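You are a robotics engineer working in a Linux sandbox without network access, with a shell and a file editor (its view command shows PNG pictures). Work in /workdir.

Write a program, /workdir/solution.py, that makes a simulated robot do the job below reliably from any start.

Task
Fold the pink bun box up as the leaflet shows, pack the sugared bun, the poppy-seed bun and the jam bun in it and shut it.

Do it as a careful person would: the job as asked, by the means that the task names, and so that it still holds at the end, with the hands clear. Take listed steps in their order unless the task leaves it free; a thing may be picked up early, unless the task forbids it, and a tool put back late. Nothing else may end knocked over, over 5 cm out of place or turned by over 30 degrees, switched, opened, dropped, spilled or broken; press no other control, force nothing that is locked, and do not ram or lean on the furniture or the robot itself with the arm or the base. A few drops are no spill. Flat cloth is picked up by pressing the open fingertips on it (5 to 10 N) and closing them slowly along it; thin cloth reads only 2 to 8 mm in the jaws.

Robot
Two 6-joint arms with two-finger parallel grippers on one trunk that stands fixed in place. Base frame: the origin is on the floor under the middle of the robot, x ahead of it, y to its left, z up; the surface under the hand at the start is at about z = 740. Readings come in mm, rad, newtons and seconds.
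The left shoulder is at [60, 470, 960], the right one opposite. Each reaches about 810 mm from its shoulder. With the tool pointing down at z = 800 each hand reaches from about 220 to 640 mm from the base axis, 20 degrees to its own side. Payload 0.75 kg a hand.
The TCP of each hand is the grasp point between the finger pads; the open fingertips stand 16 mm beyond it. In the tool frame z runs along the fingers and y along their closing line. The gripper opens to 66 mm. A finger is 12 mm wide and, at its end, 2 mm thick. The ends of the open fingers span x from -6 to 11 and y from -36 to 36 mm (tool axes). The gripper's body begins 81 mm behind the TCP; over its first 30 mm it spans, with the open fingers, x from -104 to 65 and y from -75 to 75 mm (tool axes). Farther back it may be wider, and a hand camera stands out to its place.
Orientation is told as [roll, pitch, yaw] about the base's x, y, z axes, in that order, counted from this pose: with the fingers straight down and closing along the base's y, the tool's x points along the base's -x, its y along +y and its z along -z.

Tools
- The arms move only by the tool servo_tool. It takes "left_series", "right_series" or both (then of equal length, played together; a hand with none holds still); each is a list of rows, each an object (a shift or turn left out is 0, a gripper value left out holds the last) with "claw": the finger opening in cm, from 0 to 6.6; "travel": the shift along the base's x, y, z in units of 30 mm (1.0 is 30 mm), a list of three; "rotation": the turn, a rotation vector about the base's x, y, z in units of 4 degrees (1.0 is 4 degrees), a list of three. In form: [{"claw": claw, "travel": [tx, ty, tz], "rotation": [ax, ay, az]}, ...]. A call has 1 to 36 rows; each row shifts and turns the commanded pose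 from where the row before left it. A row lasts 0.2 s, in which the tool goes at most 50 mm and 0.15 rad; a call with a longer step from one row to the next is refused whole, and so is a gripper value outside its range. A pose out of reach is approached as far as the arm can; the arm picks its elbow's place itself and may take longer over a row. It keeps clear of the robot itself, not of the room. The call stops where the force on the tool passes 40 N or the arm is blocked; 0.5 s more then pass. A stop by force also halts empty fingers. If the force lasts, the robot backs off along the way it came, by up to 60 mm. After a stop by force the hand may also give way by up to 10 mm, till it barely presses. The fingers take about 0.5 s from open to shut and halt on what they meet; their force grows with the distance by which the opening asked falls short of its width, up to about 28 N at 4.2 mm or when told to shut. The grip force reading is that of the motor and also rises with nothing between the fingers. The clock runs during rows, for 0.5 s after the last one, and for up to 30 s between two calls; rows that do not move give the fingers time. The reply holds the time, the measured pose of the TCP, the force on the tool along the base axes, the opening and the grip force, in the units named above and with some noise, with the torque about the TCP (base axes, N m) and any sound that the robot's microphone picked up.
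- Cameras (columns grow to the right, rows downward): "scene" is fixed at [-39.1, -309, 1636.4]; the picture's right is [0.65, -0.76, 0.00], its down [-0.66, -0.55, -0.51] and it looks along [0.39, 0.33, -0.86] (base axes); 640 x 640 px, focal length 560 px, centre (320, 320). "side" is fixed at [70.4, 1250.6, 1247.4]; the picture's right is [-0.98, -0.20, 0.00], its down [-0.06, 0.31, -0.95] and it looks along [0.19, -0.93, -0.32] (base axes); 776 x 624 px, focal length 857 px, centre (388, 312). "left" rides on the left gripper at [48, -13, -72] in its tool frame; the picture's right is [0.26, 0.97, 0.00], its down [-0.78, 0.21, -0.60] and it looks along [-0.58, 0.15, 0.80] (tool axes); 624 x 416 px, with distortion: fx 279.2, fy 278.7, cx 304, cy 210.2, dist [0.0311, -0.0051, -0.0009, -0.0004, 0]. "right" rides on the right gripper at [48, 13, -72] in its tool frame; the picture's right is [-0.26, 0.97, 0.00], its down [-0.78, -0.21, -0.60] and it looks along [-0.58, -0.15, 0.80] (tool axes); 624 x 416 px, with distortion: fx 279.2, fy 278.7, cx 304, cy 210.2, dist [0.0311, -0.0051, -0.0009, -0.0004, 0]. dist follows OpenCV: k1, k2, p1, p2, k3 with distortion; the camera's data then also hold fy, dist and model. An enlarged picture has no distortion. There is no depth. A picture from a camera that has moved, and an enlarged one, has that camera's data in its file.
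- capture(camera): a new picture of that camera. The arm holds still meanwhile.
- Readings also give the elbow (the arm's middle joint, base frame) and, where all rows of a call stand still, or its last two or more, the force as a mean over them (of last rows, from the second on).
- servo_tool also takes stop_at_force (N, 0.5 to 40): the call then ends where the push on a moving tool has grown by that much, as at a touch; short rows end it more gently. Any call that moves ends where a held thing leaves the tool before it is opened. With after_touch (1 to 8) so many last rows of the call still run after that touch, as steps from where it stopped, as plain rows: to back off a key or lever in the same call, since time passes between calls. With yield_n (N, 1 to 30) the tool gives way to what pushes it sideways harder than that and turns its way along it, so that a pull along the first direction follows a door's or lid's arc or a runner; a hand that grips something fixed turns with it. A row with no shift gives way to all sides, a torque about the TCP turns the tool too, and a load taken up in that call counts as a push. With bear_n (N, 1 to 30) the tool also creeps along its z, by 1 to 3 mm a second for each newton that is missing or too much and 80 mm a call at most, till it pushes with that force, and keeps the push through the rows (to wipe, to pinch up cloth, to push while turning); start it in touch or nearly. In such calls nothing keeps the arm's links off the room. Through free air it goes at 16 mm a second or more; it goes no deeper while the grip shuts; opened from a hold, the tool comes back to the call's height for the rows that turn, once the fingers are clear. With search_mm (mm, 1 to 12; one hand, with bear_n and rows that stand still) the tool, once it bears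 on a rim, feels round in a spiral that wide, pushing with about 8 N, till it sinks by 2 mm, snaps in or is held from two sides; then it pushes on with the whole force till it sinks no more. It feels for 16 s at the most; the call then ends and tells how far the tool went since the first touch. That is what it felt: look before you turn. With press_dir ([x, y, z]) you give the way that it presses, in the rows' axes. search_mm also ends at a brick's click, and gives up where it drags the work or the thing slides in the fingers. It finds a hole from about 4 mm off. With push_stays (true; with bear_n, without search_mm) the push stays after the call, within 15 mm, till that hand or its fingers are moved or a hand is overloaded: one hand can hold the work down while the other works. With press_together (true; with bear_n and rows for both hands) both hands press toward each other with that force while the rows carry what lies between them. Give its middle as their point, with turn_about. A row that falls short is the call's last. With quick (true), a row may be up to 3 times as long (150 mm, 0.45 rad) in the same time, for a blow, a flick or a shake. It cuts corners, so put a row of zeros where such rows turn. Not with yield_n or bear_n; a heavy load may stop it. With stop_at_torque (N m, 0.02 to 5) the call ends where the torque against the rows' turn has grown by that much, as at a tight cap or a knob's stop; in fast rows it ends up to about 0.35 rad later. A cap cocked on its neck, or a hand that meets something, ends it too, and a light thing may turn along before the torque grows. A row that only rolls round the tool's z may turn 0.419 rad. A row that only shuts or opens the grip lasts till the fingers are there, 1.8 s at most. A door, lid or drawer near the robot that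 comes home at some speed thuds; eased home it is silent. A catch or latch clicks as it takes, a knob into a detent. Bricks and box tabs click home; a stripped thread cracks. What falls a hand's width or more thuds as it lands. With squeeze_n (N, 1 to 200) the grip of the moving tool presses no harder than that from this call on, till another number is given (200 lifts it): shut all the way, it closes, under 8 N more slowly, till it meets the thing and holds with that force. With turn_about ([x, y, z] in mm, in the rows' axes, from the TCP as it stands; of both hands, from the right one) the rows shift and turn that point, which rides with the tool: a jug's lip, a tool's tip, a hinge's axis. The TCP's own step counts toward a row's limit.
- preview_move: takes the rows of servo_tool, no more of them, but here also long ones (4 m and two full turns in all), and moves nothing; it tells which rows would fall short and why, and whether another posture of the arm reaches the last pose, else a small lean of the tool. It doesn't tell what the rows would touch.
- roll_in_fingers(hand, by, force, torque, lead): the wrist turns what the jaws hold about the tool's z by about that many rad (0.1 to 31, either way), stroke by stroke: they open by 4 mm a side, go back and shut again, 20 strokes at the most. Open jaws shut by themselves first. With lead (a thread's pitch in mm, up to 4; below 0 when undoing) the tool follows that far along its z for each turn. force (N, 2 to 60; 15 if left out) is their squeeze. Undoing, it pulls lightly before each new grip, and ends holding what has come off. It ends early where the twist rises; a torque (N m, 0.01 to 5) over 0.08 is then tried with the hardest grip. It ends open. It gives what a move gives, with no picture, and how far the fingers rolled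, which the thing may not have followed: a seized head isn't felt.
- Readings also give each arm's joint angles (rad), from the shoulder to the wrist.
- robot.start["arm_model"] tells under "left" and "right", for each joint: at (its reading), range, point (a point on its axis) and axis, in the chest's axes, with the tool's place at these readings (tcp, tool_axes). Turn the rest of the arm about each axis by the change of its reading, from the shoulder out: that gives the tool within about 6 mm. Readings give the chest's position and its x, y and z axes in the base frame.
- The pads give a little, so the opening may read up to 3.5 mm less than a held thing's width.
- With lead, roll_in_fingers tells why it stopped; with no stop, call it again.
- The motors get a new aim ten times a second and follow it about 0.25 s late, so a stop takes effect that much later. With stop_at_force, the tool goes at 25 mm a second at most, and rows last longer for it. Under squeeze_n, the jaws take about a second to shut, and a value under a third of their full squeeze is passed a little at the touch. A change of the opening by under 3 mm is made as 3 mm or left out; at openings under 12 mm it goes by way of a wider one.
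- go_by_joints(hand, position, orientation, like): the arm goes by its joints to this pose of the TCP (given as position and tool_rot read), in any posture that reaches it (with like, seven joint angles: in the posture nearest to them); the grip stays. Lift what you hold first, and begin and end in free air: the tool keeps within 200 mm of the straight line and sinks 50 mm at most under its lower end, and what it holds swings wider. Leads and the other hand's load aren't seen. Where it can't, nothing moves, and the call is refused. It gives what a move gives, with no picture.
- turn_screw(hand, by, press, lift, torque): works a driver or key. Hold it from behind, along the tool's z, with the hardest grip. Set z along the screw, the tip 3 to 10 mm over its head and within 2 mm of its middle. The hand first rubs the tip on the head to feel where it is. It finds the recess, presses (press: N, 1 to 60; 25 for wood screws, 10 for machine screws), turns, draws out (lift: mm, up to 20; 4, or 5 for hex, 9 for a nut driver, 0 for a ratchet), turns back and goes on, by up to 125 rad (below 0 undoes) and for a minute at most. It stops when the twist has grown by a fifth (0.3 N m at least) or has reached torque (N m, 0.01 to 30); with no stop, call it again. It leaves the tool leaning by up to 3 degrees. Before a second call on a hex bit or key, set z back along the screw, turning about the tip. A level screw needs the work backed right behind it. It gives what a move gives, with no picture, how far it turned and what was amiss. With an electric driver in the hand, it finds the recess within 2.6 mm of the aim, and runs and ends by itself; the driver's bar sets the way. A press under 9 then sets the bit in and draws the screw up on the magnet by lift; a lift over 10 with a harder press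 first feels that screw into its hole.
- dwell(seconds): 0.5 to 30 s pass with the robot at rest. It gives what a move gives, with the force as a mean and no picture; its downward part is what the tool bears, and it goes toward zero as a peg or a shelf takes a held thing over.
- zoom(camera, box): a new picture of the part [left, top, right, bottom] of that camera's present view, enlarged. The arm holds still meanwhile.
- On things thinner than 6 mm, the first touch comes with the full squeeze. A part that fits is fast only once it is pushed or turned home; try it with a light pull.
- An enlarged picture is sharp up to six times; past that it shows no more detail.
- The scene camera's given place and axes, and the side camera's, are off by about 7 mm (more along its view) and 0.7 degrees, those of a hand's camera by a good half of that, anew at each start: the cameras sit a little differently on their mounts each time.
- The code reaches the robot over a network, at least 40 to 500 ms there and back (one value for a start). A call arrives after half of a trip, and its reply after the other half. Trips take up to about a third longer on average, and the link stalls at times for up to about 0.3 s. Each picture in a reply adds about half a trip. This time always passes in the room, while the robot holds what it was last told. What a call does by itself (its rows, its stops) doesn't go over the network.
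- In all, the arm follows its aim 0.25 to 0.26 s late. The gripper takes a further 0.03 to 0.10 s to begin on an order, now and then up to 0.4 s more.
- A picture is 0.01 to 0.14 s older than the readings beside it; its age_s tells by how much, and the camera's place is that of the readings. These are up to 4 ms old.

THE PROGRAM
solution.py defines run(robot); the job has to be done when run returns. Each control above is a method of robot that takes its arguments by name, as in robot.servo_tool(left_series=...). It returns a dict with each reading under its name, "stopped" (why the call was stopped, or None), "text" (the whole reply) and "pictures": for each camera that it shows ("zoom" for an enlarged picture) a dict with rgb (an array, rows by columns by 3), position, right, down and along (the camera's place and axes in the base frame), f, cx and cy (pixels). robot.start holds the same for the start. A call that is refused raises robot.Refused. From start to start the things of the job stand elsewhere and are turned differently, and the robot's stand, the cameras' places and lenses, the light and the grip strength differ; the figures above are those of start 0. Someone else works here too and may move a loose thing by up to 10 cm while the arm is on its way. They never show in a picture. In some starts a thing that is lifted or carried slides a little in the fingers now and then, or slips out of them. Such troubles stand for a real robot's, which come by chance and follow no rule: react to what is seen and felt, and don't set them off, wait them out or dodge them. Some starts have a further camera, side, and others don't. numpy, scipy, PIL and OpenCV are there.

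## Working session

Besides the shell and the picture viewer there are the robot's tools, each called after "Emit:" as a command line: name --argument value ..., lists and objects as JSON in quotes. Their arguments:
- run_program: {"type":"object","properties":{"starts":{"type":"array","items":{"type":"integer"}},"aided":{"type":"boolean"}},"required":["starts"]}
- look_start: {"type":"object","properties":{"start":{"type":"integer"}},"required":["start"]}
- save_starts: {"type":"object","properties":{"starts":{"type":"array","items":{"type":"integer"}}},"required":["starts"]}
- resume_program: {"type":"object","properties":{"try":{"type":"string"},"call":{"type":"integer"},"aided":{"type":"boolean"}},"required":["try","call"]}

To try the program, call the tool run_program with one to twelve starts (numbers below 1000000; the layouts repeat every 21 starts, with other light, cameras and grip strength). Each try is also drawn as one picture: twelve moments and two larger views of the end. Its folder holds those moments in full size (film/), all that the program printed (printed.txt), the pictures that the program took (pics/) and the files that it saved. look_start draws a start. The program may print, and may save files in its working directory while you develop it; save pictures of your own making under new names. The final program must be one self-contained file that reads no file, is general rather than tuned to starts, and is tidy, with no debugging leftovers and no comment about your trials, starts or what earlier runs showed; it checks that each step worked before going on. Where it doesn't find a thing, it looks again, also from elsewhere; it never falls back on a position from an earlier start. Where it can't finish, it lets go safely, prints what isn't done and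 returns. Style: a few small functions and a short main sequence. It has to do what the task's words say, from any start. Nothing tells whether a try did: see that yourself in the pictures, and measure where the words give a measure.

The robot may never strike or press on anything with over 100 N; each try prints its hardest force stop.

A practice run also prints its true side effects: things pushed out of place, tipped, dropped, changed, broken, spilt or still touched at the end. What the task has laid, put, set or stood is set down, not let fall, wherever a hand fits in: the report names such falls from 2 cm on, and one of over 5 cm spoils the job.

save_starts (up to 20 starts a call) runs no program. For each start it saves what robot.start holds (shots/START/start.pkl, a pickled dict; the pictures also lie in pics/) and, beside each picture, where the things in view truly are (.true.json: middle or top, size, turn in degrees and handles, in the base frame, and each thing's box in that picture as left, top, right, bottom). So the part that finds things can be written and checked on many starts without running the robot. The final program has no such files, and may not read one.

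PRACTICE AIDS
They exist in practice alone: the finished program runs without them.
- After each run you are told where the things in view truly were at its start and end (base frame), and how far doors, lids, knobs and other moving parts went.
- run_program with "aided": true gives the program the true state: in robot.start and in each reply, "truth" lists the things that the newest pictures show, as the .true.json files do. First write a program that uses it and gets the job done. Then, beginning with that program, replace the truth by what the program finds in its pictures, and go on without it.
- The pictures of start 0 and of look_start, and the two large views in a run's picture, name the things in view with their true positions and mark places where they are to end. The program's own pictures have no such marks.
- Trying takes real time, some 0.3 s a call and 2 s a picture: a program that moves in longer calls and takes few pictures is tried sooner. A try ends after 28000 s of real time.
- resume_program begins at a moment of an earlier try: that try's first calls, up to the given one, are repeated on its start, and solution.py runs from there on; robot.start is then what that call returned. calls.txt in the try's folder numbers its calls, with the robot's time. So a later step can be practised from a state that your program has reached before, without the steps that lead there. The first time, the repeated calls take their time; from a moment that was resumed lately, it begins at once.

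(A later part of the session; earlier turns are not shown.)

```bash
cd /workdir/dev; cat rig.py ops.py
```

```text
# ---------------------------------------------------------------- moving about the box

OTHER = {'left': 'right', 'right': 'left'}
LOOKOUTS = {'left': [(290, 220, 1000)], 'right': [(290, -220, 1000), (430, -220, 1000), (330, -350, 1000), (270, -60, 1020)]}


class Rig:
    """The hands and the eyes, with the moves that all steps share."""

    def __init__(self, robot):
        self.robot, self.hands = robot, Hands(robot)
        self.arms, self.move, self.eyes = self.hands.arms, self.hands.move, Eyes(self.hands)
        self.flat_place = self.packing_place = None

    @property
    def box(self):
        return self.eyes.box

    def drawn_in(self, name, pose):
        """The pose, brought toward the shoulder as far as the arm needs it."""
        arm = self.arms[name]
        inward = unit((arm.shoulder - pose.tip) * [1, 1, 0])
        return next((pose.moved(inward * far) for far in range(0, 200, 10) if arm.reaches([pose.moved(inward * far)])), pose)

    def above(self, name, pose):
        """The pose raised clear of the box's highest edge."""
        return self.drawn_in(name, pose.moved(UP * max(0, self.box.surface()[:, 2].max() + 30 - pose.tip[2])))

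    def travel(self, name, pose, back=70, then=()):
        """Go to a pose from above and along the fingers, in a posture that suits the poses to follow."""
        way = [self.above(name, pose.drawn_back(back)), pose.drawn_back(back), pose]
        posture = self.arms[name].posture([*way, *then], 0)
        if posture is None:
            raise Trouble(f'the {name} hand cannot reach its work')
        self.move({name: self.above(name, self.arms[name].goal)}, step=40)
        self.hands.place(name, way[0], posture)
        self.hands.settle({name: way}, step=30)

    def approach(self, name, pose, back=70, then=()):
        self.travel(name, pose, back, then)
        self.locate(name)

    def station(self, name, tip):
        """Take a free hand to a place high over the table, fingers down and open."""
        if np.linalg.norm(self.arms[name].goal.tip - tip) > 1:
            self.move({name: self.above(name, self.arms[name].goal).moved(claw=66)}, step=40)
            self.hands.place(name, Pose(tip, DOWNWARD))

    def let_go(self, name, claw=34, back=90):
        """Take the push off, open the fingers if they are shut, and draw them out."""
        goal = self.arms[name].goal
        if goal.push.any():
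            self.move({name: goal.moved()})
        if goal.claw < 10:
            self.hands.grip(name, max(claw, self.arms[name].width + 8))
        if goal.tip[2] < self.box.surface()[:, 2].max() + 25:
            goal = self.arms[name].goal
            self.move({name: [goal.drawn_back(3), self.drawn_in(name, goal.drawn_back(back))]})

    def park(self, *names):
        for name in sorted(names, key=lambda name: self.arms[name].goal.claw < 20):
            self.let_go(name)
            self.station(name, vec(270, 400 * SIDES[name], 1020))

    def first_in_reach(self, name, paths):
        """The index of the first of the paths that the arm can follow."""
        for index, path in enumerate(paths):
            if self.arms[name].reaches([path[0].drawn_back(70), *path]):
                return index
        raise Trouble(f'the {name} hand cannot reach its work')

    def look(self, name):
        return self.eyes.track(self.eyes.shoot(name))

    def locate(self, name):
        """Look at the box from a hand and from afar, and search for it if it is not where it was."""
        before, pictures = self.box.place, []
        for camera in (name, 'scene'):
            pictures.append(self.eyes.shoot(camera))
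            if self.eyes.track(pictures[-1]):
                return
        self.eyes.search(pictures, 112, 40)
        if not any([self.eyes.track(picture) for picture in pictures[::-1]]):
            raise Trouble('the box is not to be seen')
        if (np.abs(self.box.place - before) > (15, 15, 8)).any():
            raise Trouble('the box was moved')

    def check(self, name, crease, expected, least):
        """See that a crease has stayed folded."""
        self.eyes.expect(crease, expected, 7)
        self.eyes.loosen(2, 1)
        pictures = [self.eyes.shoot(camera) for camera in dict.fromkeys((name, 'scene'))]
        self.eyes.gauge(pictures, crease)
        if not any([self.eyes.track(picture) for picture in pictures]) or self.box.angles[crease] < least:
            raise Trouble(f'the {crease} does not stay folded')

    def review(self):
        """Find the box and all its folds afresh."""
        self.station('left', vec(*LOOKOUTS['left'][0]))
        pictures = [self.eyes.shoot('left'), self.eyes.shoot('scene')]
        self.eyes.loosen(8, 4)
        if not any([self.eyes.track(picture) for picture in pictures]):
            self.eyes.search(pictures, 112, 40)
        for crease in CREASES * 2:
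            self.eyes.gauge(pictures, crease)
        self.eyes.loosen(4, 2)
        self.locate('left')
        self.park('left')


def survey(rig):
    """Find the blank, and look at it from several sides with each hand to learn where the hands truly are."""
    eyes = rig.eyes
    eyes.x[PLACE] = 380, 150, 0
    for name in SIDES:
        rig.station(name, vec(*LOOKOUTS[name][0]))
    pictures = [eyes.shoot(camera) for camera in ('left', 'right', 'scene')]
    if not all([eyes.find_fingers(picture, 66) for picture in pictures[:2]]):
        raise Trouble('the hand cameras do not show the fingers')
    eyes.search(pictures, 256, 64)
    if not any([eyes.track(picture) for picture in pictures]):
        raise Trouble('the blank is not to be seen')
    for name in SIDES:
        rig.park(OTHER[name])
        look_around(rig, name)
    buns = np.array(list(find_buns(rig, BUN_PLACES).values()))
    ahead = np.clip(rig.box.place[0] - 60, 347, 375)
    rig.flat_place = roomiest([(ahead, y, 0) for y in range(185, 211, 5)], rig.box, buns)
    rig.packing_place = roomiest([(345, 50, 0), (340, 58, 0), (336, 66, 0)], rig.box.folded(dict.fromkeys(UPRIGHT, 90)), buns)


def look_around(rig, name):
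    arm, seen = rig.arms[name], 0
    for x, y, height, swing, lean in ((-90, 0, 170, -25, 10), (-40, 90, 110, -60, 0), (-60, -60, 90, 3, 25),
                                      (-100, 20, 60, -25, 0), (60, 40, 130, -35, -15)):
        spot = vec(max(rig.box.place[0], 340) + x, rig.box.place[1] + y * arm.side, TABLE + height)
        out = unit((spot - arm.shoulder) * [1, 1, 0])
        views = [Pose(spot - out * back, about(np.cross(out, UP), lean + min(back / 4, 20)) @ about(UP, swing * arm.side) @ DOWNWARD, 66)
                 for back in range(0, 400, 20)]
        view = next((view for view in views if arm.reaches([arm.goal, arm.goal.toward(view, 0.5), view])), None)
        if view:
            rig.move({name: view}, step=45, turn=8)
            seen += rig.look(name)
    if seen < 3:
        raise Trouble(f'the {name} hand does not see the blank')


UPRIGHT = ('front', 'back', 'right outer', 'right top', 'right inner', 'right front ear', 'right back ear')


def roomiest(places, box, buns):
    """The first place at which the box keeps well clear of the buns, or else the one with the most room."""
    def room(place):
        return min(85, np.linalg.norm(Box(place, box.angles).surface()[:, None, :2] - buns[:, :2], axis=2).min())

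    return vec(*max(places, key=room))


def pressing(box, name, u, v, swing=0):
    """The pose in which a hand presses on the flat card, leaning to its own side."""
    inward = between(-SIDES[name] * box.v, box.u, swing)
    return Pose(box.at(u, v * SIDES[name], CARD + 2.7), aim(between(-UP, inward, 33), inward), 14)


def hold(rig, name, u):
    """Press the base on the table."""
    poses = [[pressing(rig.box, name, u, *spot)] for spot in ((76, 0), (86, 0), (92, 8), (94, 18))]
    pose, = poses[rig.first_in_reach(name, poses)]
    rig.travel(name, pose.moved(UP * 6))
    rig.move({name: pose.moved(push=-UP * 26)}, step=3)


DRAG_SPOTS = [(30, 84, 0), (30, 84, -25), (30, 84, 25), (30, 135, 0), (20, 135, 25), (0, 200, 0), (0, 200, 25), (-30, 205, 35),
              (30, 0, 0), (30, 0, -25)]


def drag(rig, place, push=7):
    """Slide the blank to a place with a hand on either end."""
    start, spots = rig.box, {}
    for name in SIDES:
        paths = [[pressing(box, name, *spot) for box in (start, Box(place, start.angles))] for spot in DRAG_SPOTS]
        spots[name] = DRAG_SPOTS[rig.first_in_reach(name, paths)]
        rig.approach(name, pressing(start, name, *spots[name]).moved(UP * 20))

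    def poses(where, height, force):
        return {name: pressing(Box(where, start.angles), name, *spot).moved(UP * height, push=-UP * force)
                for name, spot in spots.items()}

    def line():
        left, right = (arm.pose().tip for arm in rig.arms.values())
        return (left + right) / 2, np.degrees(np.arctan2(*(left - right)[1::-1]))

    start = rig.box
    rig.hands.settle(poses(start.place, 6, 0))
    rig.move(poses(start.place, 0, push), step=3)
    (middle, heading), reached, target = line(), start.place, place
    for _ in range(3):
        way = [poses(reached + (target - reached) * k / 6, 0, push) for k in range(1, 7)]
        rig.move({name: [step[name] for step in way] for name in spots}, step=8, turn=2)
        now, turn = line()[0], line()[1] - heading
        reached = np.r_[(now + about(UP, turn) @ (start.origin - middle))[:2], start.place[2] + turn]
        rig.eyes.forget(PLACE, vec(8, 8, 4), reached)
        target = target + (place - reached) * 0.8
        if (np.abs(place - reached) < (5, 5, 2)).all() or not all(
                rig.arms[name].reaches([pose]) for name, pose in poses(target, 0, 0).items()):
            break
    rig.move(poses(reached, 8, 0))
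    rig.move({name: pose.drawn_back(90) for name, pose in poses(reached, 8, 0).items()})
    for name in SIDES:
        rig.locate(name)


def wall_grip(box, claw):
    """The pose in which a hand has the locked right wall between its fingers."""
    return Pose(box.at(-12, -102.8, 42), aim(between(-UP, box.u, 15), -box.u), claw)


def take_wall(rig, name, push=0):
    rig.approach(name, wall_grip(rig.box, 50).drawn_back(50), 30)
    pose = wall_grip(rig.box, 40)
    rig.hands.settle({name: pose})
    rig.hands.grip(name, 0)
    rig.move({name: pose.moved(claw=0, push=-UP * push)})


def carry(rig, place):
    """Slide the box to a place by its right wall."""
    name = list(SIDES)[not rig.arms['left'].reaches([wall_grip(box, 0).drawn_back(far) for far in (80, 0)
                                                     for box in (rig.box, Box(place, rig.box.angles))])]
    take_wall(rig, name)
    start = rig.box
    path = [wall_grip(Box(start.place + (place - start.place) * k / 4, start.angles), 0) for k in range(1, 5)]
    rig.hands.settle({name: path}, step=10, turn=3)
    rig.eyes.forget(PLACE, vec(4, 4, 3), place)
    rig.let_go(name, 40, 70)
    rig.locate(name)


def arrange(rig, slide, place, within):
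    """Bring the box to a working place, unless it is near enough."""
    for _ in range(4):
        if (np.abs(rig.box.place - place) < within).all():
            return
        slide(rig, place)
        rig.park(*SIDES)
    raise Trouble('the box does not slide into place')


# ---------------------------------------------------------------- folding

# For each flap that lies on the table: where its edge is taken, which way the hand's bulk faces, how far it is rocked.
EDGES = {'left inner': ((0, 231), vec(1, 0, 0), 35), 'left back ear': ((79, 151.8), vec(1, 0, 0), 38),
         'right back ear': ((79, -151.8), vec(1, 0, 0), 38), 'right inner': ((0, -231), vec(1, 0, 0), 35),
         'front': ((-114.7, 22), vec(0, 1, 0), 28)}


def pinch_path(box, crease, tilt):
    """One pad finds a flat flap's edge while the other fingertip presses on the card; then the hand rocks back."""
    edge, bulk, top = EDGES[crease]
    out, bulk = box.R @ PANELS[crease][2], box.R @ bulk

    def tilted(angle):
        return between(out, UP, angle) * 33, aim(between(-UP, out, angle), bulk)

    def finding(angle, gap, height=0, down=0, inward=0):
        half, R = tilted(angle)
        return Pose(box.at(*edge, height) + out * gap - half, R, 66, -UP * down - out * inward)

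    def rocking(angle):
        half, R = tilted(angle)
        return Pose(box.at(*edge, CARD) - out * 67 + half, R, 52, -UP * 22)

    return ([finding(-4, 4, 12), finding(-4, 4, 5), finding(-4, 3, 0, 3), finding(-4, -1, 0, 3, 2),
             finding(tilt, -1, 0, 3, 1), finding(tilt, -1, 0, 22)],
            [rocking(angle) for angle in np.arange(tilt + 0.5, 3, 0.5)], [rocking(angle) for angle in np.linspace(6, top, 5)])


def pinch_up(rig, crease):
    """Raise a flap's edge off the table, unless it stands off it already."""
    arm = rig.arms['left']
    for tilt in (-1.2, -0.6, -1.8, -1.2):
        if rig.box.angles[crease] > 4:
            return
        rig.approach('left', pinch_path(rig.box, crease, tilt)[0][0])
        find, lift, rock = pinch_path(rig.box, crease, tilt)
        rig.hands.settle({'left': find[1]})
        rig.move({'left': find[2:]}, step=2)
        rig.hands.grip('left', 52, 6)
        rig.move({'left': lift})
        held = arm.width > 56
        if held:
            rig.move({'left': rock}, turn=4, squeeze_n=12)
            rig.hands.wait(2)
        rig.hands.grip('left', 66)
        rig.move({'left': [arm.goal.moved(UP * 8 + rig.box.R @ PANELS[crease][2] * 8), find[0].moved(UP * 40)]})
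        rig.eyes.expect(crease, held * (EDGES[crease][2] * 0.55 - 4), 6)
        rig.eyes.loosen(4, 2)
        rig.locate('left')
    if rig.box.angles[crease] <= 4:
        raise Trouble(f'the {crease} does not come up')


def sweep_path(box, crease, end, leans, pitch):
    """One pad takes a flap's raised edge along and lays the flap over."""
    (_, at, out, _), (edge, bulk, _) = PANELS[crease], EDGES[crease]
    length, start = (vec(*edge, 0) - at) @ out, min(box.angles[crease], 45)
    hinge, out, bulk = box.at(*(edge - out[:2] * length), CARD / 2), box.R @ out, box.R @ bulk
    below = min((length * sind(start) - 0.5) / sind(84 - leans[0]), 0.3 * length)

    def pad(angle, gap=0, press=0, height=0):
        lean = np.interp(angle, (50, 178), leans)
        R = aim(between(between(-UP, -out, lean), bulk, pitch), bulk)
        outer, along = R[:, 1] * np.sign(R[:, 1] @ out), between(out, UP, angle)
        depth = np.interp(angle, (50 - leans[0], 80 - leans[0], 178), (below, 0.3 * length, 0.42 * length))
        point = hinge + along * length - between(out, UP, max(angle, 84 - lean)) * depth + out * gap
        point[2] = max(point[2], TABLE + 4.9 * abs(R[2, 0]) + 2.3 * abs(outer[2]) + CARD * 2 * angle / 180) + height
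        claw = np.interp(angle, (90, 140), (66, 36))
        return Pose(point - outer * claw / 2, R, claw, -along * press)

    return [pad(start, 7, 0, 10), pad(start, 6)] + [pad(a, 0, np.interp(a, (40, 70), (3, 0))) for a in np.linspace(start, end, 14)]


SWEEP_LEANS = (((2, 2), 0), ((2, 30), 0), ((14, 30), 0), ((14, 30), 20), ((20, 45), 22), ((28, 48), 30))


def sweep_over(rig, name, crease, end, seconds, options):
    """Fold a flap far over while the other hand holds the base, so that it springs back to upright."""
    pinch_up(rig, crease)
    rig.park(name)
    hold(rig, OTHER[name], 26)
    choice = options[rig.first_in_reach(name, [sweep_path(rig.box, crease, end, *option) for option in options])]
    path = sweep_path(rig.box, crease, end, *choice)
    rig.approach(name, path[0], then=path)
    path = sweep_path(rig.box, crease, end, *choice)
    rig.hands.settle({name: path[1]})
    rig.move({name: path[2:]}, step=8)
    rig.hands.wait(seconds)
    rig.move({name: [pose.moved(UP * 3) for pose in path[:6:-1]] + [path[6].moved(UP * 50)]}, step=15)
    rig.check(name, crease, 88, 68)


def straddle(leading, trailing, R):
    """The pose with one pad at a point, and the other so far from it along the closing line (a vector)."""
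    return Pose(leading + trailing / 2, R, np.linalg.norm(trailing))


def roll_path(hinge, out, inward, fingers, bulk, radius):
    """One finger sweeps a standing flap round its crease while the other backs the panel that bears it."""
    R = aim(fingers, bulk)
    path = []
    for angle in (-55, -20, 10, 40, 70, 100, 125, 145, 160, 168):
        point = between(out, inward, angle) * np.interp(angle, (100, 160), (radius, 29))
        behind = np.interp(angle, (100, 160, 176), (14, 4, 1))
        path.append(straddle(hinge + point, -inward * max(point @ inward + behind, 2), R))
    return path


def clamp_front(rig, name):
    """Take the standing front wall between the fingers and press it on the table."""
    def pose():
        box = rig.box
        inward, wall = -SIDES[name] * box.v, between(-box.u, UP, box.angles['front'])
        return Pose(box.on('front', -53.5 - 36, 58 * SIDES[name]), aim(between(-wall, inward, 33), inward), 30)

    rig.approach(name, pose().drawn_back(45))
    rig.hands.settle({name: pose()})
    rig.hands.grip(name, 0)
    rig.move({name: pose().moved(claw=0, push=-UP * 10)})


def ear_path(box, side, lean):
    out, front = box.v * SIDES[side], box.turns[NAMES.index('front')]
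    return roll_path(box.on('front', -53.5 - 28, 103.5 * SIDES[side]), out, front[:, 2], between(front[:, 0], -out, lean), -out, 29)


def roll_ear(rig, side):
    lean = (28, 38)[rig.first_in_reach(side, [ear_path(rig.box, side, lean) for lean in (28, 38)])]
    rig.approach(side, ear_path(rig.box, side, lean)[0].drawn_back(45))
    path = ear_path(rig.box, side, lean)
    rig.hands.settle({side: path[0]})
    rig.move({side: path[1:]}, step=10)
    rig.move({side: [path[-1].moved(rig.box.u * 20, 66), path[-1].moved(rig.box.u * 20 + UP * 60, 66)]})
    rig.check(side, f'{side} front ear', 92, 70)


def crank_pose(box, angle):
    """The jaws hold the left back ear and carry it round the back wall's crease, pressing the box on the table."""
    point = box.folded({'back': angle, 'left back ear': 90}).on('left back ear', 53.5 + 9, 103.5 + 40)
    R = aim(between(-UP, box.u, np.interp(angle, (0, 56, 75), (-32, 24, 26))), -box.u)
    down, back = np.interp(angle, (0, 8, 30, 60), (12, 22, 12, 9)), np.interp(angle, (0, 8, 30), (0, 4, 0))
    return Pose(point, R, 0, -UP * down - box.u * back)


def raise_back(rig):
    """Stand the back wall up and keep it so."""
    start = max(rig.box.angles['back'], 0)
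    rig.approach('left', crank_pose(rig.box, start).moved(UP * 45, 50), 15)
    box, angle = rig.box, 89
    path = [crank_pose(box, a) for a in np.linspace(start, angle, 12)]
    rig.hands.settle({'left': [path[0].moved(UP * 30, 36), path[0].moved(claw=30)]})
    rig.hands.grip('left', 0)
    rig.move({'left': path}, step=4)
    rig.eyes.expect('left back ear', 90, 3)
    rig.check('scene', 'back', 88, 70)
    for _ in range(3):
        short = 89.5 - rig.box.angles['back']
        if abs(short) < 1.2:
            return
        angle += short
        rig.move({'left': crank_pose(box, angle)})
        rig.eyes.expect('back', 89.5, 3)
        rig.look('scene')


# The outer fingertip (outward from the side wall's crease, height), the opening's pitch, and the push down.
INNER_SWEEP = [(138, 16, 0, 0), (137, 3, 0, 0), (125, 3, 0, 0), (121, 15, 0, 0), (114, 30, 3, 0), (99, 45, 6, 0), (83, 49, 8, 0),
               (68, 48, 12, 0), (51, 43, 16, 0), (39, 31, 18, 0), (33, 17, 18, 0), (31, 7, 18, 2)]


def inner_path(box, side):
    out = box.v * SIDES[side]
    return [Pose(box.at(6, 105.7 * SIDES[side], height) + out * far, aim(between(between(-UP, -out, 25), box.u, pitch), box.u),
                 0, -UP * down) for far, height, pitch, down in INNER_SWEEP]


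def crease_inner(rig, side):
    """Lay the inner wall over, so that it stays standing."""
    path = inner_path(rig.box, side)
    rig.approach(side, path[0].moved(UP * 60, 66), 30, path)
    path = inner_path(rig.box, side)
    rig.hands.settle({side: [path[0].moved(UP * 30), path[1]]})
    rig.move({side: path[2:]}, step=8, turn=4)
    rig.hands.wait(5)
    rig.move({side: [pose.moved() for pose in path[-2:5:-1]] + [path[6].moved(UP * 50, 66)]}, step=12)
    rig.eyes.expect(f'{side} top', 9, 2)
    rig.check(side, f'{side} inner', 92, 65)


def wall_pose(box, side, finger, u, far, height, lean, roll, yaw=0, down=0, inward=0):
    """The open hand comes from outside a side wall, with the corner of its upper (1) or lower (-1) finger at a point."""
    out = box.v * SIDES[side]
    ahead, along = between(-out, box.u, yaw), between(box.u, out, yaw)
    above = between(ahead, UP, lean)
    bulk = between(along, above, roll)
    corner = between(above, -along, roll) * 33 - bulk * 4.9 * min(roll / 20, 1)
    point = box.at(u, 105.7 * SIDES[side], height) + out * far
    return Pose(point - corner * finger, aim(between(-UP, ahead, lean), bulk), 66, -UP * down - out * inward)


def crease_outer(rig, side):
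    """Wedge a fingertip under the outer wall's end and lift it once, so that it stays off the table."""
    def pose(angle, radius, press=0, down=0):
        far, height = radius * cosd(angle), 1.3 + radius * sind(angle)
        return wall_pose(rig.box, side, -1, 6, far, height, 38, 0, 0, down + press * sind(angle), press * cosd(angle))

    rig.approach(side, pose(0, 78).moved(UP * 75), 10)
    rig.hands.settle({side: [pose(0, 78).moved(UP * 25), pose(0, 77).moved(UP * 3)]})
    for poses in ([pose(0, 76, 0, 4)], [pose(0, 67, 0, 3), pose(0, 66, 5, 3)], [pose(2, 66, 5), pose(6, 66, 5), pose(12, 66, 4)]):
        rig.move({side: poses}, step=2)
    rig.move({side: [pose(angle, 64, 3) for angle in range(22, 80, 11)]}, step=6)
    rig.hands.wait(1)
    rig.move({side: [pose(60, 66), pose(40, 72), pose(25, 85), pose(25, 85).moved(UP * 75)]}, step=12)
    rig.check(side, f'{side} outer', 30, 16)


# The outer wall's angle, the lower fingertip's distance from its crease, the hand's lean and roll.
WALL_RISE = [(18, 85, 54, 0), (18, 58, 54, 0), (30, 55, 57, 0), (40, 55, 57, 5), (50, 53, 57, 18), (60, 51, 60, 30),
             (70, 48, 64, 40), (80, 46, 67, 48), (90, 45, 70, 53)]


def rise_path(box, side):
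    return [wall_pose(box, side, -1, 18, along * cosd(angle) + sind(angle), CARD / 2 + along * sind(angle) - cosd(angle), lean, roll)
            for angle, along, lean, roll in WALL_RISE]


# The upper fingertip's place (outward from the crease, height), the hand's yaw, its push down and inward.
TOP_TOUCH = [(-8, 68, -1, 0, 0), (-8, 65, 0, 6, 0)]
TOP_BEND = [(-9, 65, 7, 12, 1), (-10, 64, 9, 17, 3), (-12, 63, 10, 20, 4), (-13, 62, 10, 24, 3), (-13, 61, 10, 28, 2)]
TOP_KEEP = [(-13, 63, 7, 14, 2), (-12, 64, 3, 9, 1)]
TOP_AFRESH = [(-11, 66, 2, 0, 0), (-11, 70, 2, 0, 0), (-11, 65, 2, 2, 0), (-11, 64, 2, 7, 1)]
TOP_LOCK = [(-11, 63, 4, 15, 3), (-12, 62, 7, 21, 3), (-12, 62, 9, 25, 2), (-13, 61, 10, 29, 1), (-13, 61, 10, 33, 1),
            (-13, 61, 10, 37, 1)]


def top_path(box, side, rows):
    """The upper finger's edge presses on the wall's top while the lower finger backs the wall."""
    return [wall_pose(box, side, 1, -38, far, height, 65, 60, *rest) for far, height, *rest in rows]


def home_path(box, side):
    """From inside the box, the shut fingers swing the inner wall down against the ears."""
    out = box.v * SIDES[side]
    R = aim(between(between(-UP, out, 40), box.u, 6), -box.u)
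    return [Pose(box.at(3, 105.7 * SIDES[side], height) + out * far, R, 0, out * push) for far, height, push in
            ((-52, 90, 0), (-48, 64, 0), (-42, 42, 0), (-30, 26, 1), (-22, 20, 0), (-14, 14, 1), (-7, 12, 3), (-4, 12, 4))]


def raise_wall(rig, side):
    """Stand the outer wall up and bend its top over the ears."""
    path = rise_path(rig.box, side)
    rig.approach(side, path[0].drawn_back(30).moved(UP * 30), 20, path + top_path(rig.box, side, TOP_BEND))
    path = rise_path(rig.box, side)
    rig.hands.settle({side: path[:2]}, step=10)
    rig.move({side: path[2:]}, step=6, turn=4)
    rig.move({side: top_path(rig.box, side, TOP_TOUCH + TOP_BEND)}, step=3, turn=4)
    rig.move({side: top_path(rig.box, side, TOP_KEEP)}, step=3)
    rig.eyes.expect(f'{side} outer', 88, 3)


def press_home(rig, side, path):
    """Press on the wall's top and on the inner wall until its tabs click into the base."""
    far, box = OTHER[side], rig.box
    rig.hands.clicked = False
    for _ in range(2):
        rig.move({side: top_path(box, side, TOP_AFRESH)}, step=3)
        rig.move({far: path[5:]}, step=3)
        for pose, pusher in zip(top_path(box, side, TOP_LOCK), (7, 7, 6, 5, 5, 5)):
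            rig.move({side: pose, far: path[pusher]}, step=3, stop_at_force=40)
            rig.hands.wait(1.5)
            if rig.hands.clicked:
                return
        rig.move({far: path[4], side: top_path(box, side, TOP_KEEP[-1:])}, step=5)


def lock_wall(rig, side):
    far, inward = OTHER[side], -rig.box.v * SIDES[side]
    raise_wall(rig, side)
    rig.let_go(far)
    path = home_path(rig.box, side)
    rig.travel(far, path[0], 40, path)
    rig.move({far: path[1:5]}, step=6)
    press_home(rig, side, path)
    pusher, presser = rig.arms[far].goal.moved(inward * 25 + UP * 10), rig.arms[side].goal
    rig.move({far: [pusher, pusher.drawn_back(90), pusher.drawn_back(95).moved(claw=34)]})
    rig.move({side: [presser.moved(), presser.moved(UP * 15), presser.moved(UP * 15).drawn_back(60)]}, step=8)
    if not rig.hands.clicked:
        raise Trouble(f'the {side} wall does not click home')
    for crease in ('top', 'inner', 'back ear', 'front ear'):
        rig.eyes.expect(f'{side} {crease}', 90, 1)
    rig.eyes.expect('back', 86, 2)
    rig.eyes.loosen(5, 3)
    rig.check(far, f'{side} outer', 90, 78)
    rig.eyes.expect(f'{side} outer', 90, 0.5)
```

```bash
cd /workdir/dev; cat bun.py lid.py main.py dbg.py
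```

```text
BUN_RADIUS, BUN_HEIGHT, PLATTER = 25.5, 24, 10
BUN_CELL = 1.5
BUN_GRID = np.moveaxis(np.mgrid[180:760:BUN_CELL, -560:240:BUN_CELL, 0:1][..., 0], 0, -1)


def ring_mean(image, seen, inner, outer):
    """The mean of what is seen on a ring round each cell, and how much of that ring is seen."""
    far = np.hypot(*np.mgrid[-26:27, -26:27]) * BUN_CELL
    ring = np.clip(np.minimum(far - inner, outer - far) / BUN_CELL + 0.5, 0, 1)
    total, part = (cv2.filter2D(each, -1, ring / ring.sum(), borderType=cv2.BORDER_CONSTANT) for each in (image * seen, seen))
    return total / np.maximum(part, 0.05), part


def spot_buns(picture, view, floor):
    """For each kind of bun, how well one fits on each cell: all have a tan rim, and they differ by their tops."""
    def plan(height, *images):
        points = BUN_GRID + UP * (floor + height)
        pixels = picture.project(points, view).astype(np.float32)
        seen = cv2.remap(picture.dark, pixels, None, cv2.INTER_NEAREST, borderValue=1) == 0
        seen &= (points - view[0]) @ view[1][:, 2] > 30
        return [cv2.remap(np.float32(image), pixels, None, cv2.INTER_LINEAR) for image in images] + [np.float32(seen)]

    yellow = (picture.colour[..., 1] - picture.colour[..., 2]) / (picture.grey + 15)
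    tan = np.clip((yellow - np.median(yellow[(picture.grey > 90) & (picture.pink < 0.1)]) - 0.05) / 0.12, 0, 1)
    crust, seen = plan(BUN_HEIGHT / 2, tan)
    rim = ring_mean(crust, seen, BUN_RADIUS - 3.5, BUN_RADIUS)[0]
    crust = plan(5, tan)[0] * plan(BUN_HEIGHT - 5, tan)[0]
    close = ring_mean(crust, seen, BUN_RADIUS + 0.5, BUN_RADIUS + 5.5)[0]
    beyond, part = ring_mean(crust, seen, BUN_RADIUS + 6, BUN_RADIUS + 11)
    rim = np.maximum(rim - close - beyond * 2.5, 0) * np.clip(part * 3 - 1.3, 0, 1)
    crust, red, seen = plan(BUN_HEIGHT - 1, tan, (picture.pink > 0.5) & (tan < 0.5))
    brown, jam = ring_mean(crust, seen, 12, 17)[0], np.minimum(ring_mean(red, seen, -2, 15)[0] / 0.2, 1)
    return {'sugared': rim * np.clip(2 - 5 * brown, 0, 2) * (1 - jam), 'poppy-seed': rim * brown * (1 - jam), 'jam': rim * jam}


def best_cell(fit):
    return BUN_GRID[np.unravel_index(fit.argmax(), fit.shape)] + UP * (TABLE + PLATTER + BUN_HEIGHT / 2)


# ---------------------------------------------------------------- packing

# Each bun's place in the box, with the hand's pitch and its lean away from the nearer side wall.
BUN_PLACES = {'sugared': (18, 56, 20, 11), 'poppy-seed': (18, -56, 20, -11), 'jam': (-5, 0, 15, 0)}
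BUN_DEPTH = 6


def find_buns(rig, wanted):
    """Look over the table from one place after another until the wanted buns have been seen."""
    found = {}
    for tip in LOOKOUTS['right']:
        rig.station('right', vec(*tip))
        for camera in ('right', 'scene'):
            picture = rig.eyes.shoot(camera)
            for kind, fit in spot_buns(picture, rig.eyes.view(picture), TABLE + PLATTER).items():
                if fit.max() > 0.4:
                    found.setdefault(kind, best_cell(fit))
            if all(kind in found for kind in wanted):
                return found
    raise Trouble('a bun is not to be seen')


def see_bun(rig, kind, centre):
    """Where the bun is, seen from close above, or None if it is not about there."""
    picture = rig.eyes.shoot('right')
    fit = spot_buns(picture, rig.eyes.view(picture), centre[2] - BUN_HEIGHT / 2)[kind]
    fit = fit * (np.linalg.norm(BUN_GRID[..., :2] - centre[:2], axis=2) < 30)
    return np.r_[best_cell(fit)[:2], centre[2]] if fit.max() > 0.15 else None


def bun_pose(centre, ahead, pitch, lean=0):
    R = aim(between(between(-UP, np.cross(UP, ahead), lean), ahead, pitch), -ahead)
    return Pose(centre + R[:, 2] * BUN_DEPTH, R, 66)


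def bun_route(box, kind, grasp):
    """From a grasp, low over the table and round the lid's wing, to the bun's place in the box."""
    u, v, pitch, lean = BUN_PLACES[kind]
    tilt = np.hypot(lean, pitch - np.degrees(np.arccos(-grasp.R[2, 2])))
    down = bun_pose(box.at(u, v, CARD + BUN_HEIGHT / 2 + 18 * sind(tilt)), box.u, pitch, lean)
    lifted = grasp.moved(UP * 12).drawn_back(28)
    aside = lifted.moved(-box.v * max(0, (lifted.tip - box.origin) @ box.v + 250))
    route = [grasp.moved(UP * 12), lifted, aside, Pose(box.at(-5, -250, 50), down.R), Pose(box.at(-15, -170, 88), down.R),
             Pose(box.at(u - 20, v, 88), down.R), down.drawn_back(50), down.drawn_back(14), down]
    return [pose.moved(claw=0) for pose in route]


def choose_grasp(rig, kind, buns):
    """The heading and pitch of the hand that keep it best clear of the box and the other buns."""
    rim = np.array([between(vec(24, 0, 0), vec(0, 24, 0), angle) + UP * 6 for angle in range(0, 360, 20)])
    things = np.vstack([rig.box.surface(), *(centre + rim for other, centre in buns.items() if other != kind)])

    def path(yaw, pitch):
        grasp = bun_pose(buns[kind], about(UP, yaw)[:, 0], pitch)
        return [grasp, *bun_route(rig.box, kind, grasp)]

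    def merit(yaw, pitch):
        grasp, _, lifted, aside = path(yaw, pitch)[:4]
        room = min(pose.clearance(things) for pose in (grasp, lifted, grasp.drawn_back(80), lifted.toward(aside, 0.3)))
        return min(room, 12) - abs(pitch - BUN_PLACES[kind][2]) / 4 - abs(yaw - 20) / 40

    options = sorted(product(range(-40, 141, 15), (5, 15, 20, 26, 32, 38)), key=lambda option: -merit(*option))
    yaw, pitch = options[rig.first_in_reach('right', (path(*option) for option in options))]
    return about(UP, yaw)[:, 0], pitch


def set_down(rig, pose):
    """Lower the bun until it stands, open the fingers a little and draw them out."""
    arm = rig.arms['right']
    rig.move({'right': pose}, step=2, stop_at_force=4)
    rig.hands.grip('right', min(arm.width + 10, 66))
    rig.move({'right': [arm.goal.drawn_back(25), arm.goal.drawn_back(70).moved(UP * 15)]}, step=10)


def deliver(rig, kind, grasp):
    """Carry the gripped bun into the box; if the box is not as it should be, take it back."""
    route = bun_route(rig.box, kind, grasp)
    rig.move({'right': route[:6]}, step=15, turn=5)
    try:
        rig.locate('right')
    except Trouble:
        rig.move({'right': route[4::-1]}, step=15, turn=5)
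        set_down(rig, grasp.moved(claw=0))
        raise
    route = bun_route(rig.box, kind, grasp)
    rig.hands.settle({'right': route[5:-1]}, step=10)
    set_down(rig, route[-1])


def pack_bun(rig, kind):
    arrange(rig, carry, rig.packing_place, (12, 12, 6))
    buns, arm = find_buns(rig, [kind]), rig.arms['right']
    if (np.abs((buns[kind] - rig.box.origin) @ rig.box.R)[:2] < (40, 90)).all():
        return
    hand = choose_grasp(rig, kind, buns)
    grasp = bun_pose(buns[kind], *hand)
    rig.travel('right', grasp.drawn_back(50).moved(UP * 10), 20, bun_route(rig.box, kind, grasp))
    centre = see_bun(rig, kind, buns[kind])
    if centre is None:
        raise Trouble(f'the {kind} bun was moved')
    grasp = bun_pose(centre, *hand)
    rig.hands.settle({'right': [grasp.drawn_back(35), grasp]}, step=10)
    rig.hands.grip('right', 0, 3.5)
    rig.hands.wait(1)
    if arm.width < 38:
        raise Trouble(f'the {kind} bun is not in the fingers')
    deliver(rig, kind, grasp)
    rig.move({'right': arm.goal.moved(claw=66)})
    packed = see_bun(rig, kind, rig.box.at(*BUN_PLACES[kind][:2], CARD + BUN_HEIGHT / 2))
    rig.move({'right': Pose(rig.box.at(-18, -190, 110), arm.goal.R)}, step=35)
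    if packed is None:
        raise Trouble(f'the {kind} bun is not in the box')


# ---------------------------------------------------------------- shutting

LID_BACK, LID_TILT = -6, 52
# The lid's and the tuck's angles while the tuck is led in behind the front wall.
TUCK_IN = [(LID_TILT, angle) for angle in (*range(0, 114, 14), 118)] + [(56, 118), (60, 118), (64, 116), (68, 112)]


def wing_path(box, side):
    out, lid = box.v * SIDES[side], box.turns[NAMES.index('lid')]
    hinge = box.on('lid', 115.4 + 70, 98 * SIDES[side])
    return roll_path(hinge, out, lid[:, 2], between(-lid[:, 0], -out, 80), lid[:, 0], 42)


def lid_clamp(box, side, angle, along=70, across=70, off=2):
    """The jaws have the lid between them, coming from one side."""
    box = box.folded({'lid': angle})
    return Pose(box.on('lid', 115.4 + along, across * SIDES[side], off), wing_path(box, side)[0].R, 0)


def roll_wing(rig, side):
    path = wing_path(rig.box, side)
    rig.approach(side, path[0].drawn_back(45), 20, path + [lid_clamp(rig.box, side, angle) for angle in (0, 30, 60)])
    path = wing_path(rig.box, side)
    rig.hands.settle({side: path[0]})
    rig.move({side: path[1:]}, step=10)


def take_right_wing(rig, lid, push):
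    """Lay the right wing against the lid and keep both in the jaws."""
    roll_wing(rig, 'right')
    rig.hands.grip('right', 0)
    rig.move({'right': lid_clamp(rig.box, 'right', lid).moved(push=-UP * push)})
    rig.eyes.expect('right wing', 172, 2)


def fold_wings(rig):
    """Each hand steadies the lid while the other folds a wing. The right hand keeps its hold."""
    def steady(angle):
        return lid_clamp(rig.box, 'left', angle, 92, 84, 0)

    rig.approach('left', steady(rig.box.angles['lid']).drawn_back(85).moved(claw=50), 20, wing_path(rig.box, 'left'))
    rig.hands.settle({'left': steady(rig.box.angles['lid']).moved(claw=40)})
    rig.hands.grip('left', 0)
    rig.move({'left': [steady(LID_BACK), steady(LID_BACK).moved(push=-UP * 6)]}, step=5)
    rig.eyes.expect('lid', LID_BACK, 3)
    take_right_wing(rig, LID_BACK, 6)
    rig.let_go('left', 40, 85)
    roll_wing(rig, 'left')
    rig.hands.wait(4)
    goal, box = rig.arms['left'].goal, rig.box
    rig.move({'left': [goal.moved(-box.u * 15, 50), *(goal.moved(box.v * far - box.u * 24, 66) for far in (20, 90))]}, step=10)
    rig.check('left', 'left wing', 96, 70)


def tuck_pose(box, lid, tuck, gap=0):
    """The shut fingers touch the tuck's outer face."""
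    box, R = box.folded({'lid': lid, 'tuck': tuck}), aim(between(-UP, box.u, 11), -box.u)
    normal = -box.turns[NAMES.index('tuck')][:, 2]
    return Pose(box.on('tuck', 220 + 38, -10, -CARD / 2 - gap - 4.9 * abs(normal @ R[:, 0])), R, 0, -normal * tuck / 50)


def lead_tuck_in(rig):
    """The right hand brings the lid down while the left bends the tuck in behind the front wall."""
    box = rig.box
    rig.move({'right': [lid_clamp(box, 'right', angle) for angle in np.linspace(box.angles['lid'], LID_TILT, 5)]}, step=8, turn=4)
    rig.eyes.expect('lid', LID_TILT - 1, 3)
    rig.eyes.expect('back', 91, 1)
    rig.eyes.loosen(6, 3)
    rig.approach('left', tuck_pose(box, LID_TILT, 0, 25).moved(UP * 20), 20, [tuck_pose(box, *row) for row in TUCK_IN])
    box = rig.box
    for lid, tuck in TUCK_IN:
        pose = tuck_pose(box, lid, tuck)
        rig.move({'left': pose, 'right': lid_clamp(box, 'right', lid).moved(push=-pose.push)}, step=8, turn=4)
    rig.move({'left': [pose.moved(-box.u * 15), pose.moved(UP * 60 - box.u * 25), lid_press(box, lid, 50)],
              'right': rig.arms['right'].goal.moved()}, step=12)
    rig.eyes.expect('lid', lid - 1, 3)
    rig.eyes.expect('tuck', 105, 5)
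    rig.eyes.loosen(8, 4)
    rig.locate('left')


def lid_press(box, lid, gap=0, push=0):
    box, R = box.folded({'lid': lid}), aim(between(-UP, box.u, 11), -box.u)
    return Pose(box.on('lid', 115.4 + 88, 0, -CARD / 2 - gap), R, 0, -UP * push)


def press_lid(rig):
    """The left hand takes the lid over from the right and presses it shut."""
    box = rig.box
    rig.move({'left': lid_press(box, box.angles['lid'], 1)}, step=8)
    rig.hands.grip('right', 12)
    rig.move({'right': rig.arms['right'].goal.drawn_back(90)}, step=8)
    for lid, push in ((72, 0), (78, 1), (84, 2), (89, 3), (90, 5), (90, 8)):
        rig.move({'left': lid_press(box, lid, 0, push)}, step=4)
    rig.hands.wait(10)
    rig.move({'left': [lid_press(box, 90, 5), lid_press(box, 90, 80), lid_press(box, 90, 90).moved(claw=66)]}, step=10)
    rig.hands.wait(5)
    for crease in ('tuck', 'left wing', 'right wing'):
        rig.eyes.expect(crease, 92, 1)
    rig.eyes.loosen(4, 2)
    rig.check('left', 'lid', 90, 84)


# ---------------------------------------------------------------- the job

def lift_edges(rig):
    arrange(rig, drag, rig.flat_place, (9, 9, 4))
    for crease in EDGES:
        pinch_up(rig, crease)


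def fold_front(rig):
    arrange(rig, drag, rig.flat_place, (25, 20, 10))
    sweep_over(rig, 'left', 'front', 158, 8, SWEEP_LEANS)


def fold_back_ear(rig, side):
    arrange(rig, drag, rig.flat_place, (25, 20, 10))
    sweep_over(rig, side, f'{side} back ear', 163, 1, SWEEP_LEANS[2:])


def steady_box(rig, side):
    """Put the box where the work on one of its sides can be done; the left side is worked with the right wall held."""
    if side == 'right':
        arrange(rig, drag, rig.flat_place, (30, 25, 12))
    else:
        arrange(rig, carry, rig.packing_place, (12, 12, 6))
        take_wall(rig, 'right', 18)


def fold_front_ear(rig, side):
    steady_box(rig, side)
    if side == 'right':
        clamp_front(rig, 'left')
    roll_ear(rig, side)


def crease_side(rig, side):
    steady_box(rig, side)
    pinch_up(rig, f'{side} inner')
    if side == 'right':
        hold(rig, 'left', 8)
    if rig.box.angles[f'{side} inner'] < 65:
        crease_inner(rig, side)
    crease_outer(rig, side)


def close_side(rig, side):
    steady_box(rig, side)
    if side == 'right':
        raise_back(rig)
    lock_wall(rig, side)


def shut_lid(rig):
    arrange(rig, carry, rig.packing_place, (15, 15, 7))
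    if rig.box.angles['left wing'] < 60:
        fold_wings(rig)
    else:
        take_right_wing(rig, rig.box.angles['lid'], 0)
    lead_tuck_in(rig)
    press_lid(rig)


STEPS = [('find the blank and the buns', survey), ('lift the edges of the flaps', lift_edges), ('fold the front wall up', fold_front),
         *((f'fold the {side} back ear in', fold_back_ear, side) for side in SIDES),
         *((text.format(side), step, side) for side in ('right', 'left') for text, step in (
             ('fold the {} front ear in', fold_front_ear), ('crease the {} side', crease_side), ('lock the {} wall', close_side))),
         *((f'pack the {kind} bun', pack_bun, kind) for kind in BUN_PLACES), ('shut the lid', shut_lid)]


def withdraw(rig):
    """Get both hands clear, whatever they were doing."""
    for name in (*SIDES, *SIDES):
        try:
            rig.park(name)
        except (Trouble, rig.robot.Refused):
            continue


def attempt(rig, step, arguments, tries=4):
    """Do a step; after trouble, withdraw, look at the box afresh and try again. Gives the last trouble, if any."""
    trouble = None
    for _ in range(tries):
        try:
            if trouble and step is not survey:
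                rig.review()
            step(rig, *arguments)
            rig.park(*SIDES)
            return None
        except (Trouble, rig.robot.Refused) as error:
            trouble = error
            withdraw(rig)
    return trouble


def run(robot):
    rig = Rig(robot)
    for index, (_, step, *arguments) in enumerate(STEPS):
        trouble = attempt(rig, step, arguments)
        if trouble:
            print(f'Stopped: {trouble}. Not done: ' + ', '.join(text for text, *_ in STEPS[index:]) + '.')
            return
    print('The box is folded, packed and shut.')


# ---------------------------------------------------------------- dev only
import pickle, time, sys, base64, traceback
from PIL import Image
np.set_printoptions(precision=0, suppress=True, linewidth=220)
LOG = open('log.txt', 'w'); TRACE = open('trace.txt', 'w')
def trace(*a): print(*a, file=TRACE, flush=True)
def log(*a): print(*a, file=LOG, flush=True); trace(*a)
QUIET = ('.png', 'stops so far', 'stopped in row', 'taken', 'joints allow', 'of its own')
SHORT = {'front wall': 'front', 'back wall': 'back', 'tuck flap': 'tuck'}
def ab(k): return ''.join(w[0] for w in k.split()) if ' ' in k else k
class Spy:
    def __init__(s, robot):
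        s._r = robot; s.start = robot.start; s.Refused = robot.Refused; s.truth = {}; s.n = 0; s.calls = 0; s.t = 0; s.fresh = []; s.note(robot.start)
    def note(s, r):
        s.t = r.get('time', s.t)
        if 'truth' in r: s.fresh = []
        for t in r.get('truth', []):
            k = t['name'].replace('pink bun box', '').strip() or 'box'
            k = SHORT.get(k, k).replace('outer wall', 'outer').replace('wall top', 'top').replace('inner wall', 'inner').replace('lid wing', 'wing')
            s.truth[k] = t; s.fresh.append(k)
        for l in r.get('text', '').split('\n'):
            if l.strip() and not l.startswith(('left_', 'right_', 'time', 'chest', 'truth', '[', '{')) and not any(w in l for w in QUIET) or any(w in l.lower() for w in ('click', 'sound', 'hear')): log('  TEXT', s.t, l[:200])
        if r.get('stopped'): log('  STOP', s.t, str(r['stopped'])[:130])
        if 'left_position' in r: s.last = r
        return r
    def __getattr__(s, k):
        def f(**kw):
            s.calls += 1
            return s.note(getattr(s._r, k)(**kw))
        return f
    def folds(s):
        b = s.truth.get('box')
        if not b: return ''
        return f"{vec(*b['centre'])} {b['yaw'] + 90:.0f} t{b['tilt']:.0f} " + ' '.join(f"{ab(k)}{'' if k in s.fresh else '?'}={s.truth[k]['now']:.0f}" for k in CREASES if k in s.truth and abs(s.truth[k]['now']) > 1.5)
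    def save(s, name, rgb):
        s.n += 1; Image.fromarray(rgb).save(f'v{s.n:02d}_{name}.png')
    def snap(s, name, p, half=200, cam='scene'):
        c = s.capture(camera=cam)['pictures'][cam]
        d = np.array(p) - c['position']; z = d @ c['along']; k = half * c['f'] / z; Hh, W = c['rgb'].shape[:2]
        u, v = c['cx'] + c['f'] * (d @ c['right']) / z, c['cy'] + c['f'] * (d @ c['down']) / z
        b = [int(max(0, u - k)), int(max(0, v - k * .75)), int(min(W, u + k)), int(min(Hh, v + k * .75))]
        s.save(name, s.zoom(camera=cam, box=b)['pictures']['zoom']['rgb'])
def overlay(E, pic):
    im = pic.rgb.copy(); box = E.box; view = E.view(pic)
    for i, (_, _, _, o) in enumerate(PANELS.values()):
        P = box.points(np.full(len(o), i), np.c_[o, np.zeros(len(o))])
        if ((P - view[0]) @ view[1][:, 2]).min() > 20: cv2.polylines(im, [np.round(pic.project(P, view) * 8).astype(np.int32)], True, (0, 255, 255), 1, cv2.LINE_AA, 3)
    return im
def where():
    f = sys._getframe(2); out = []
    while f and f.f_code.co_name != 'attempt':
        if f.f_code.co_name not in ('g', '<listcomp>'): out.append(f.f_code.co_name)
        f = f.f_back
    return '<'.join(out[:3])
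RIG = [None]
def errs(rig):
    T = rig.robot.truth; b = rig.box
    if 'box' not in T: return str(b.place) + ' ' + ' '.join(f'{ab(k)}={a:.0f}' for k, a in b.angles.items() if abs(a) > 3)
    return f"err{b.place - vec(*T['box']['centre'][:2], T['box']['yaw'] + 90)} " + ' '.join(f"{ab(k)}{a - T[k]['now']:+.0f}" for k, a in b.angles.items() if k in rig.robot.fresh and abs(a - T[k]['now']) > 3.5)
def st(tag, hs):
    rig = RIG[0]; b = rig.box; out = []
    for h in hs:
        a = rig.arms[h]; p = a.pose()
        out.append(f"{h[0]} tip{(p.tip - b.origin) @ b.R} off{(p.tip - a.goal.tip) @ b.R} F{a.force @ b.R} w{a.width}")
    trace(f' {rig.robot.calls} {tag}', *out, '|', rig.robot.folds())
def wrap(cls, name, after):
    f = getattr(cls, name)
    def g(self, *a, **kw):
        r = f(self, *a, **kw); after(self, r, where(), *a); return r
    setattr(cls, name, g)
wrap(Hands, 'move', lambda s, r, w, paths: st(w, paths))
wrap(Hands, 'grip', lambda s, r, w, name, *a: st('grip<' + w, [name]))
def after_track(s, r, w, pic, *a):
    (trace if r else log)(f'   {s.robot.calls} look<{w}', pic.camera, r, s.good, '/', s.shown, errs(RIG[0]))
    if not r and s.robot.n < 12: s.robot.save(f'{s.robot.calls}{pic.camera}', overlay(s, pic))
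wrap(Eyes, 'track', after_track)
wrap(Eyes, 'search', lambda s, r, w, *a: log('   search<' + w, s.box.place, errs(RIG[0])))
_init = Trouble.__init__
def t_init(self, *a):
    _init(self, *a); self.where = where()
Trouble.__init__ = t_init
_withdraw = withdraw
def withdraw(rig):
    e = sys.exc_info()[1]; log('  TROUBLE', rig.robot.calls, getattr(e, 'where', 'REFUSED'), str(e)[:150], '|', rig.robot.folds()); TROUBLES.append(e)
    if len(TROUBLES) < 4: rig.robot.snap('trouble', rig.box.at(0, 0, 70), 260)
    if len(TROUBLES) > MAX_TROUBLES: raise SystemError('too many')
    _withdraw(rig)
_see = see_bun
def see_bun(rig, kind, centre):
    r = _see(rig, kind, centre); T = rig.robot.truth.get(kind + ' bun'); t = vec(*T['centre']) if T else 0
    log('   bun', kind, t, 'coarse', centre - t, 'fine', None if r is None else r - t, 'inbox', (t - rig.box.origin) @ rig.box.R); return r
TROUBLES = []; MAX_TROUBLES = 4; UNTIL = None; RESUME = None; AFTER = lambda rig: None
def checkpoint(rig, i):
    state = dict(i=i, calls=rig.robot.calls, eyes={k: v for k, v in vars(rig.eyes).items() if k not in ('hands', 'robot')}, truth=rig.robot.truth, last={k: v for k, v in rig.robot.last.items() if k != 'pictures'},
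                 rig={k: v for k, v in vars(rig).items() if k not in ('hands', 'robot', 'arms', 'move', 'eyes')},
                 arms={n: {**vars(a), 'goal': vars(a.goal)} for n, a in rig.arms.items()})
    pickle.dump(state, open(f'ck_{i}.pkl', 'wb'))
def run(robot):
    robot = Spy(robot); first = 0
    if RESUME: state = pickle.loads(base64.b64decode(RESUME)); robot.start = state['last']
    rig = RIG[0] = Rig(robot)
    if RESUME:
        first = state['i'] + 1
        vars(rig.eyes).update(state['eyes']); vars(rig).update(state['rig']); robot.calls = state['calls']; robot.truth = state['truth']
        for n, a in rig.arms.items(): vars(a).update(state['arms'][n]); a.goal = Pose(**a.goal)
    try:
        for i, (text, step, *args) in enumerate(STEPS):
            if i < first: continue
            trouble = attempt(rig, step, args)
            if trouble: log('FAILED', i, text); break
            log(f'OK {i} {step.__name__} c={robot.calls} t={robot.t:.0f}', robot.folds(), '|', errs(rig), *([rig.flat_place, rig.packing_place] if i == 0 else [])); checkpoint(rig, i)
            if i == UNTIL: break
        AFTER(rig)
    except Exception:
        log(traceback.format_exc()[-600:] if not isinstance(sys.exc_info()[1], SystemError) else 'GAVE UP')
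```

```bash
cd /workdir; ls; cat mk.sh; cat lg.sh; cat tr.sh; cat dev/off.py; cat dev/lay.py; ls runs | tail -12
```

```text
__pycache__
b.sh
dev
final.py
last.sh
lg.sh
mk.sh
mont.py
old
pics
runs
short.sh
shots
solution.py
start0
tr.sh
#!/bin/bash
# mk.sh 'python lines' [run-folder step]
cat dev/core.py dev/eye.py dev/bun.py dev/rig.py dev/ops.py dev/lid.py dev/main.py > final.py
cat final.py dev/dbg.py > solution.py; echo -e "$1" >> solution.py
if [ -n "$2" ]; then python3 - "$2" "$3" <<'P'
import sys,base64,glob,pickle
d=glob.glob(f'runs/{sys.argv[1]}')[0];b=open(f'{d}/ck_{sys.argv[2]}.pkl','rb').read()
open('solution.py','a').write(f"\nRESUME = {base64.b64encode(b)!r}\n")
print(d,'call',pickle.loads(b)['calls'])
P
fi
python3 -m py_compile solution.py
#!/bin/bash
# lg.sh [runnumber]: logs of all starts of a run; only the last OK line of each streak
r=${1:-$(ls runs | sort | tail -1 | cut -c1-3)}
for d in runs/${r}*; do echo "## $d"; sed -E 's/ +/ /g; s/\.([] ])/\1/g; s/\[ /[/g; s/-0([] ])/0\1/g' $d/log.txt | grep -v "${X:-zzzz}" | awk -v all=${A:-0} '/^OK/&&!all{l=$0;next}{if(l)print l;l="";print}END{if(l)print l}' | cut -c1-${W:-190}; done
#!/bin/bash
# tr.sh runfolder fromcall tocall
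sed -E 's/ +/ /g; s/\.([] ])/\1/g; s/\[ /[/g; s/-0([] ])/0\1/g' runs/$1/trace.txt | awk -v a=$2 -v b=$3 '{if($1+0>0)c=$1+0} c>=a&&c<=b' | grep -v "${X:-<travel\|<park\|station}" | sed -E "s/ (${D:-zz})\??=-?[0-9]+//g" | cut -c1-${W:-220}
for f in ('core','eye','bun','rig','ops','lid','geo'): exec(open(f'/workdir/dev/{f}.py').read())
np.set_printoptions(precision=1, suppress=True, linewidth=220)
A=arms();flat=dict.fromkeys(CREASES,0)
import json,glob
def things(n):
    T={}
    for f in sorted(glob.glob(f'/workdir/shots/{n}/pics/*.true.json')):
        d=json.load(open(f)); d=d if isinstance(d,list) else d['things']
        for t in d: T[t['name']]=t
    return T
079_start10
080_start10
081_start10
082_start10
083_start12
083_start19
083_start2
083_start7
085_start16
085_start19
085_start2
085_start8
```

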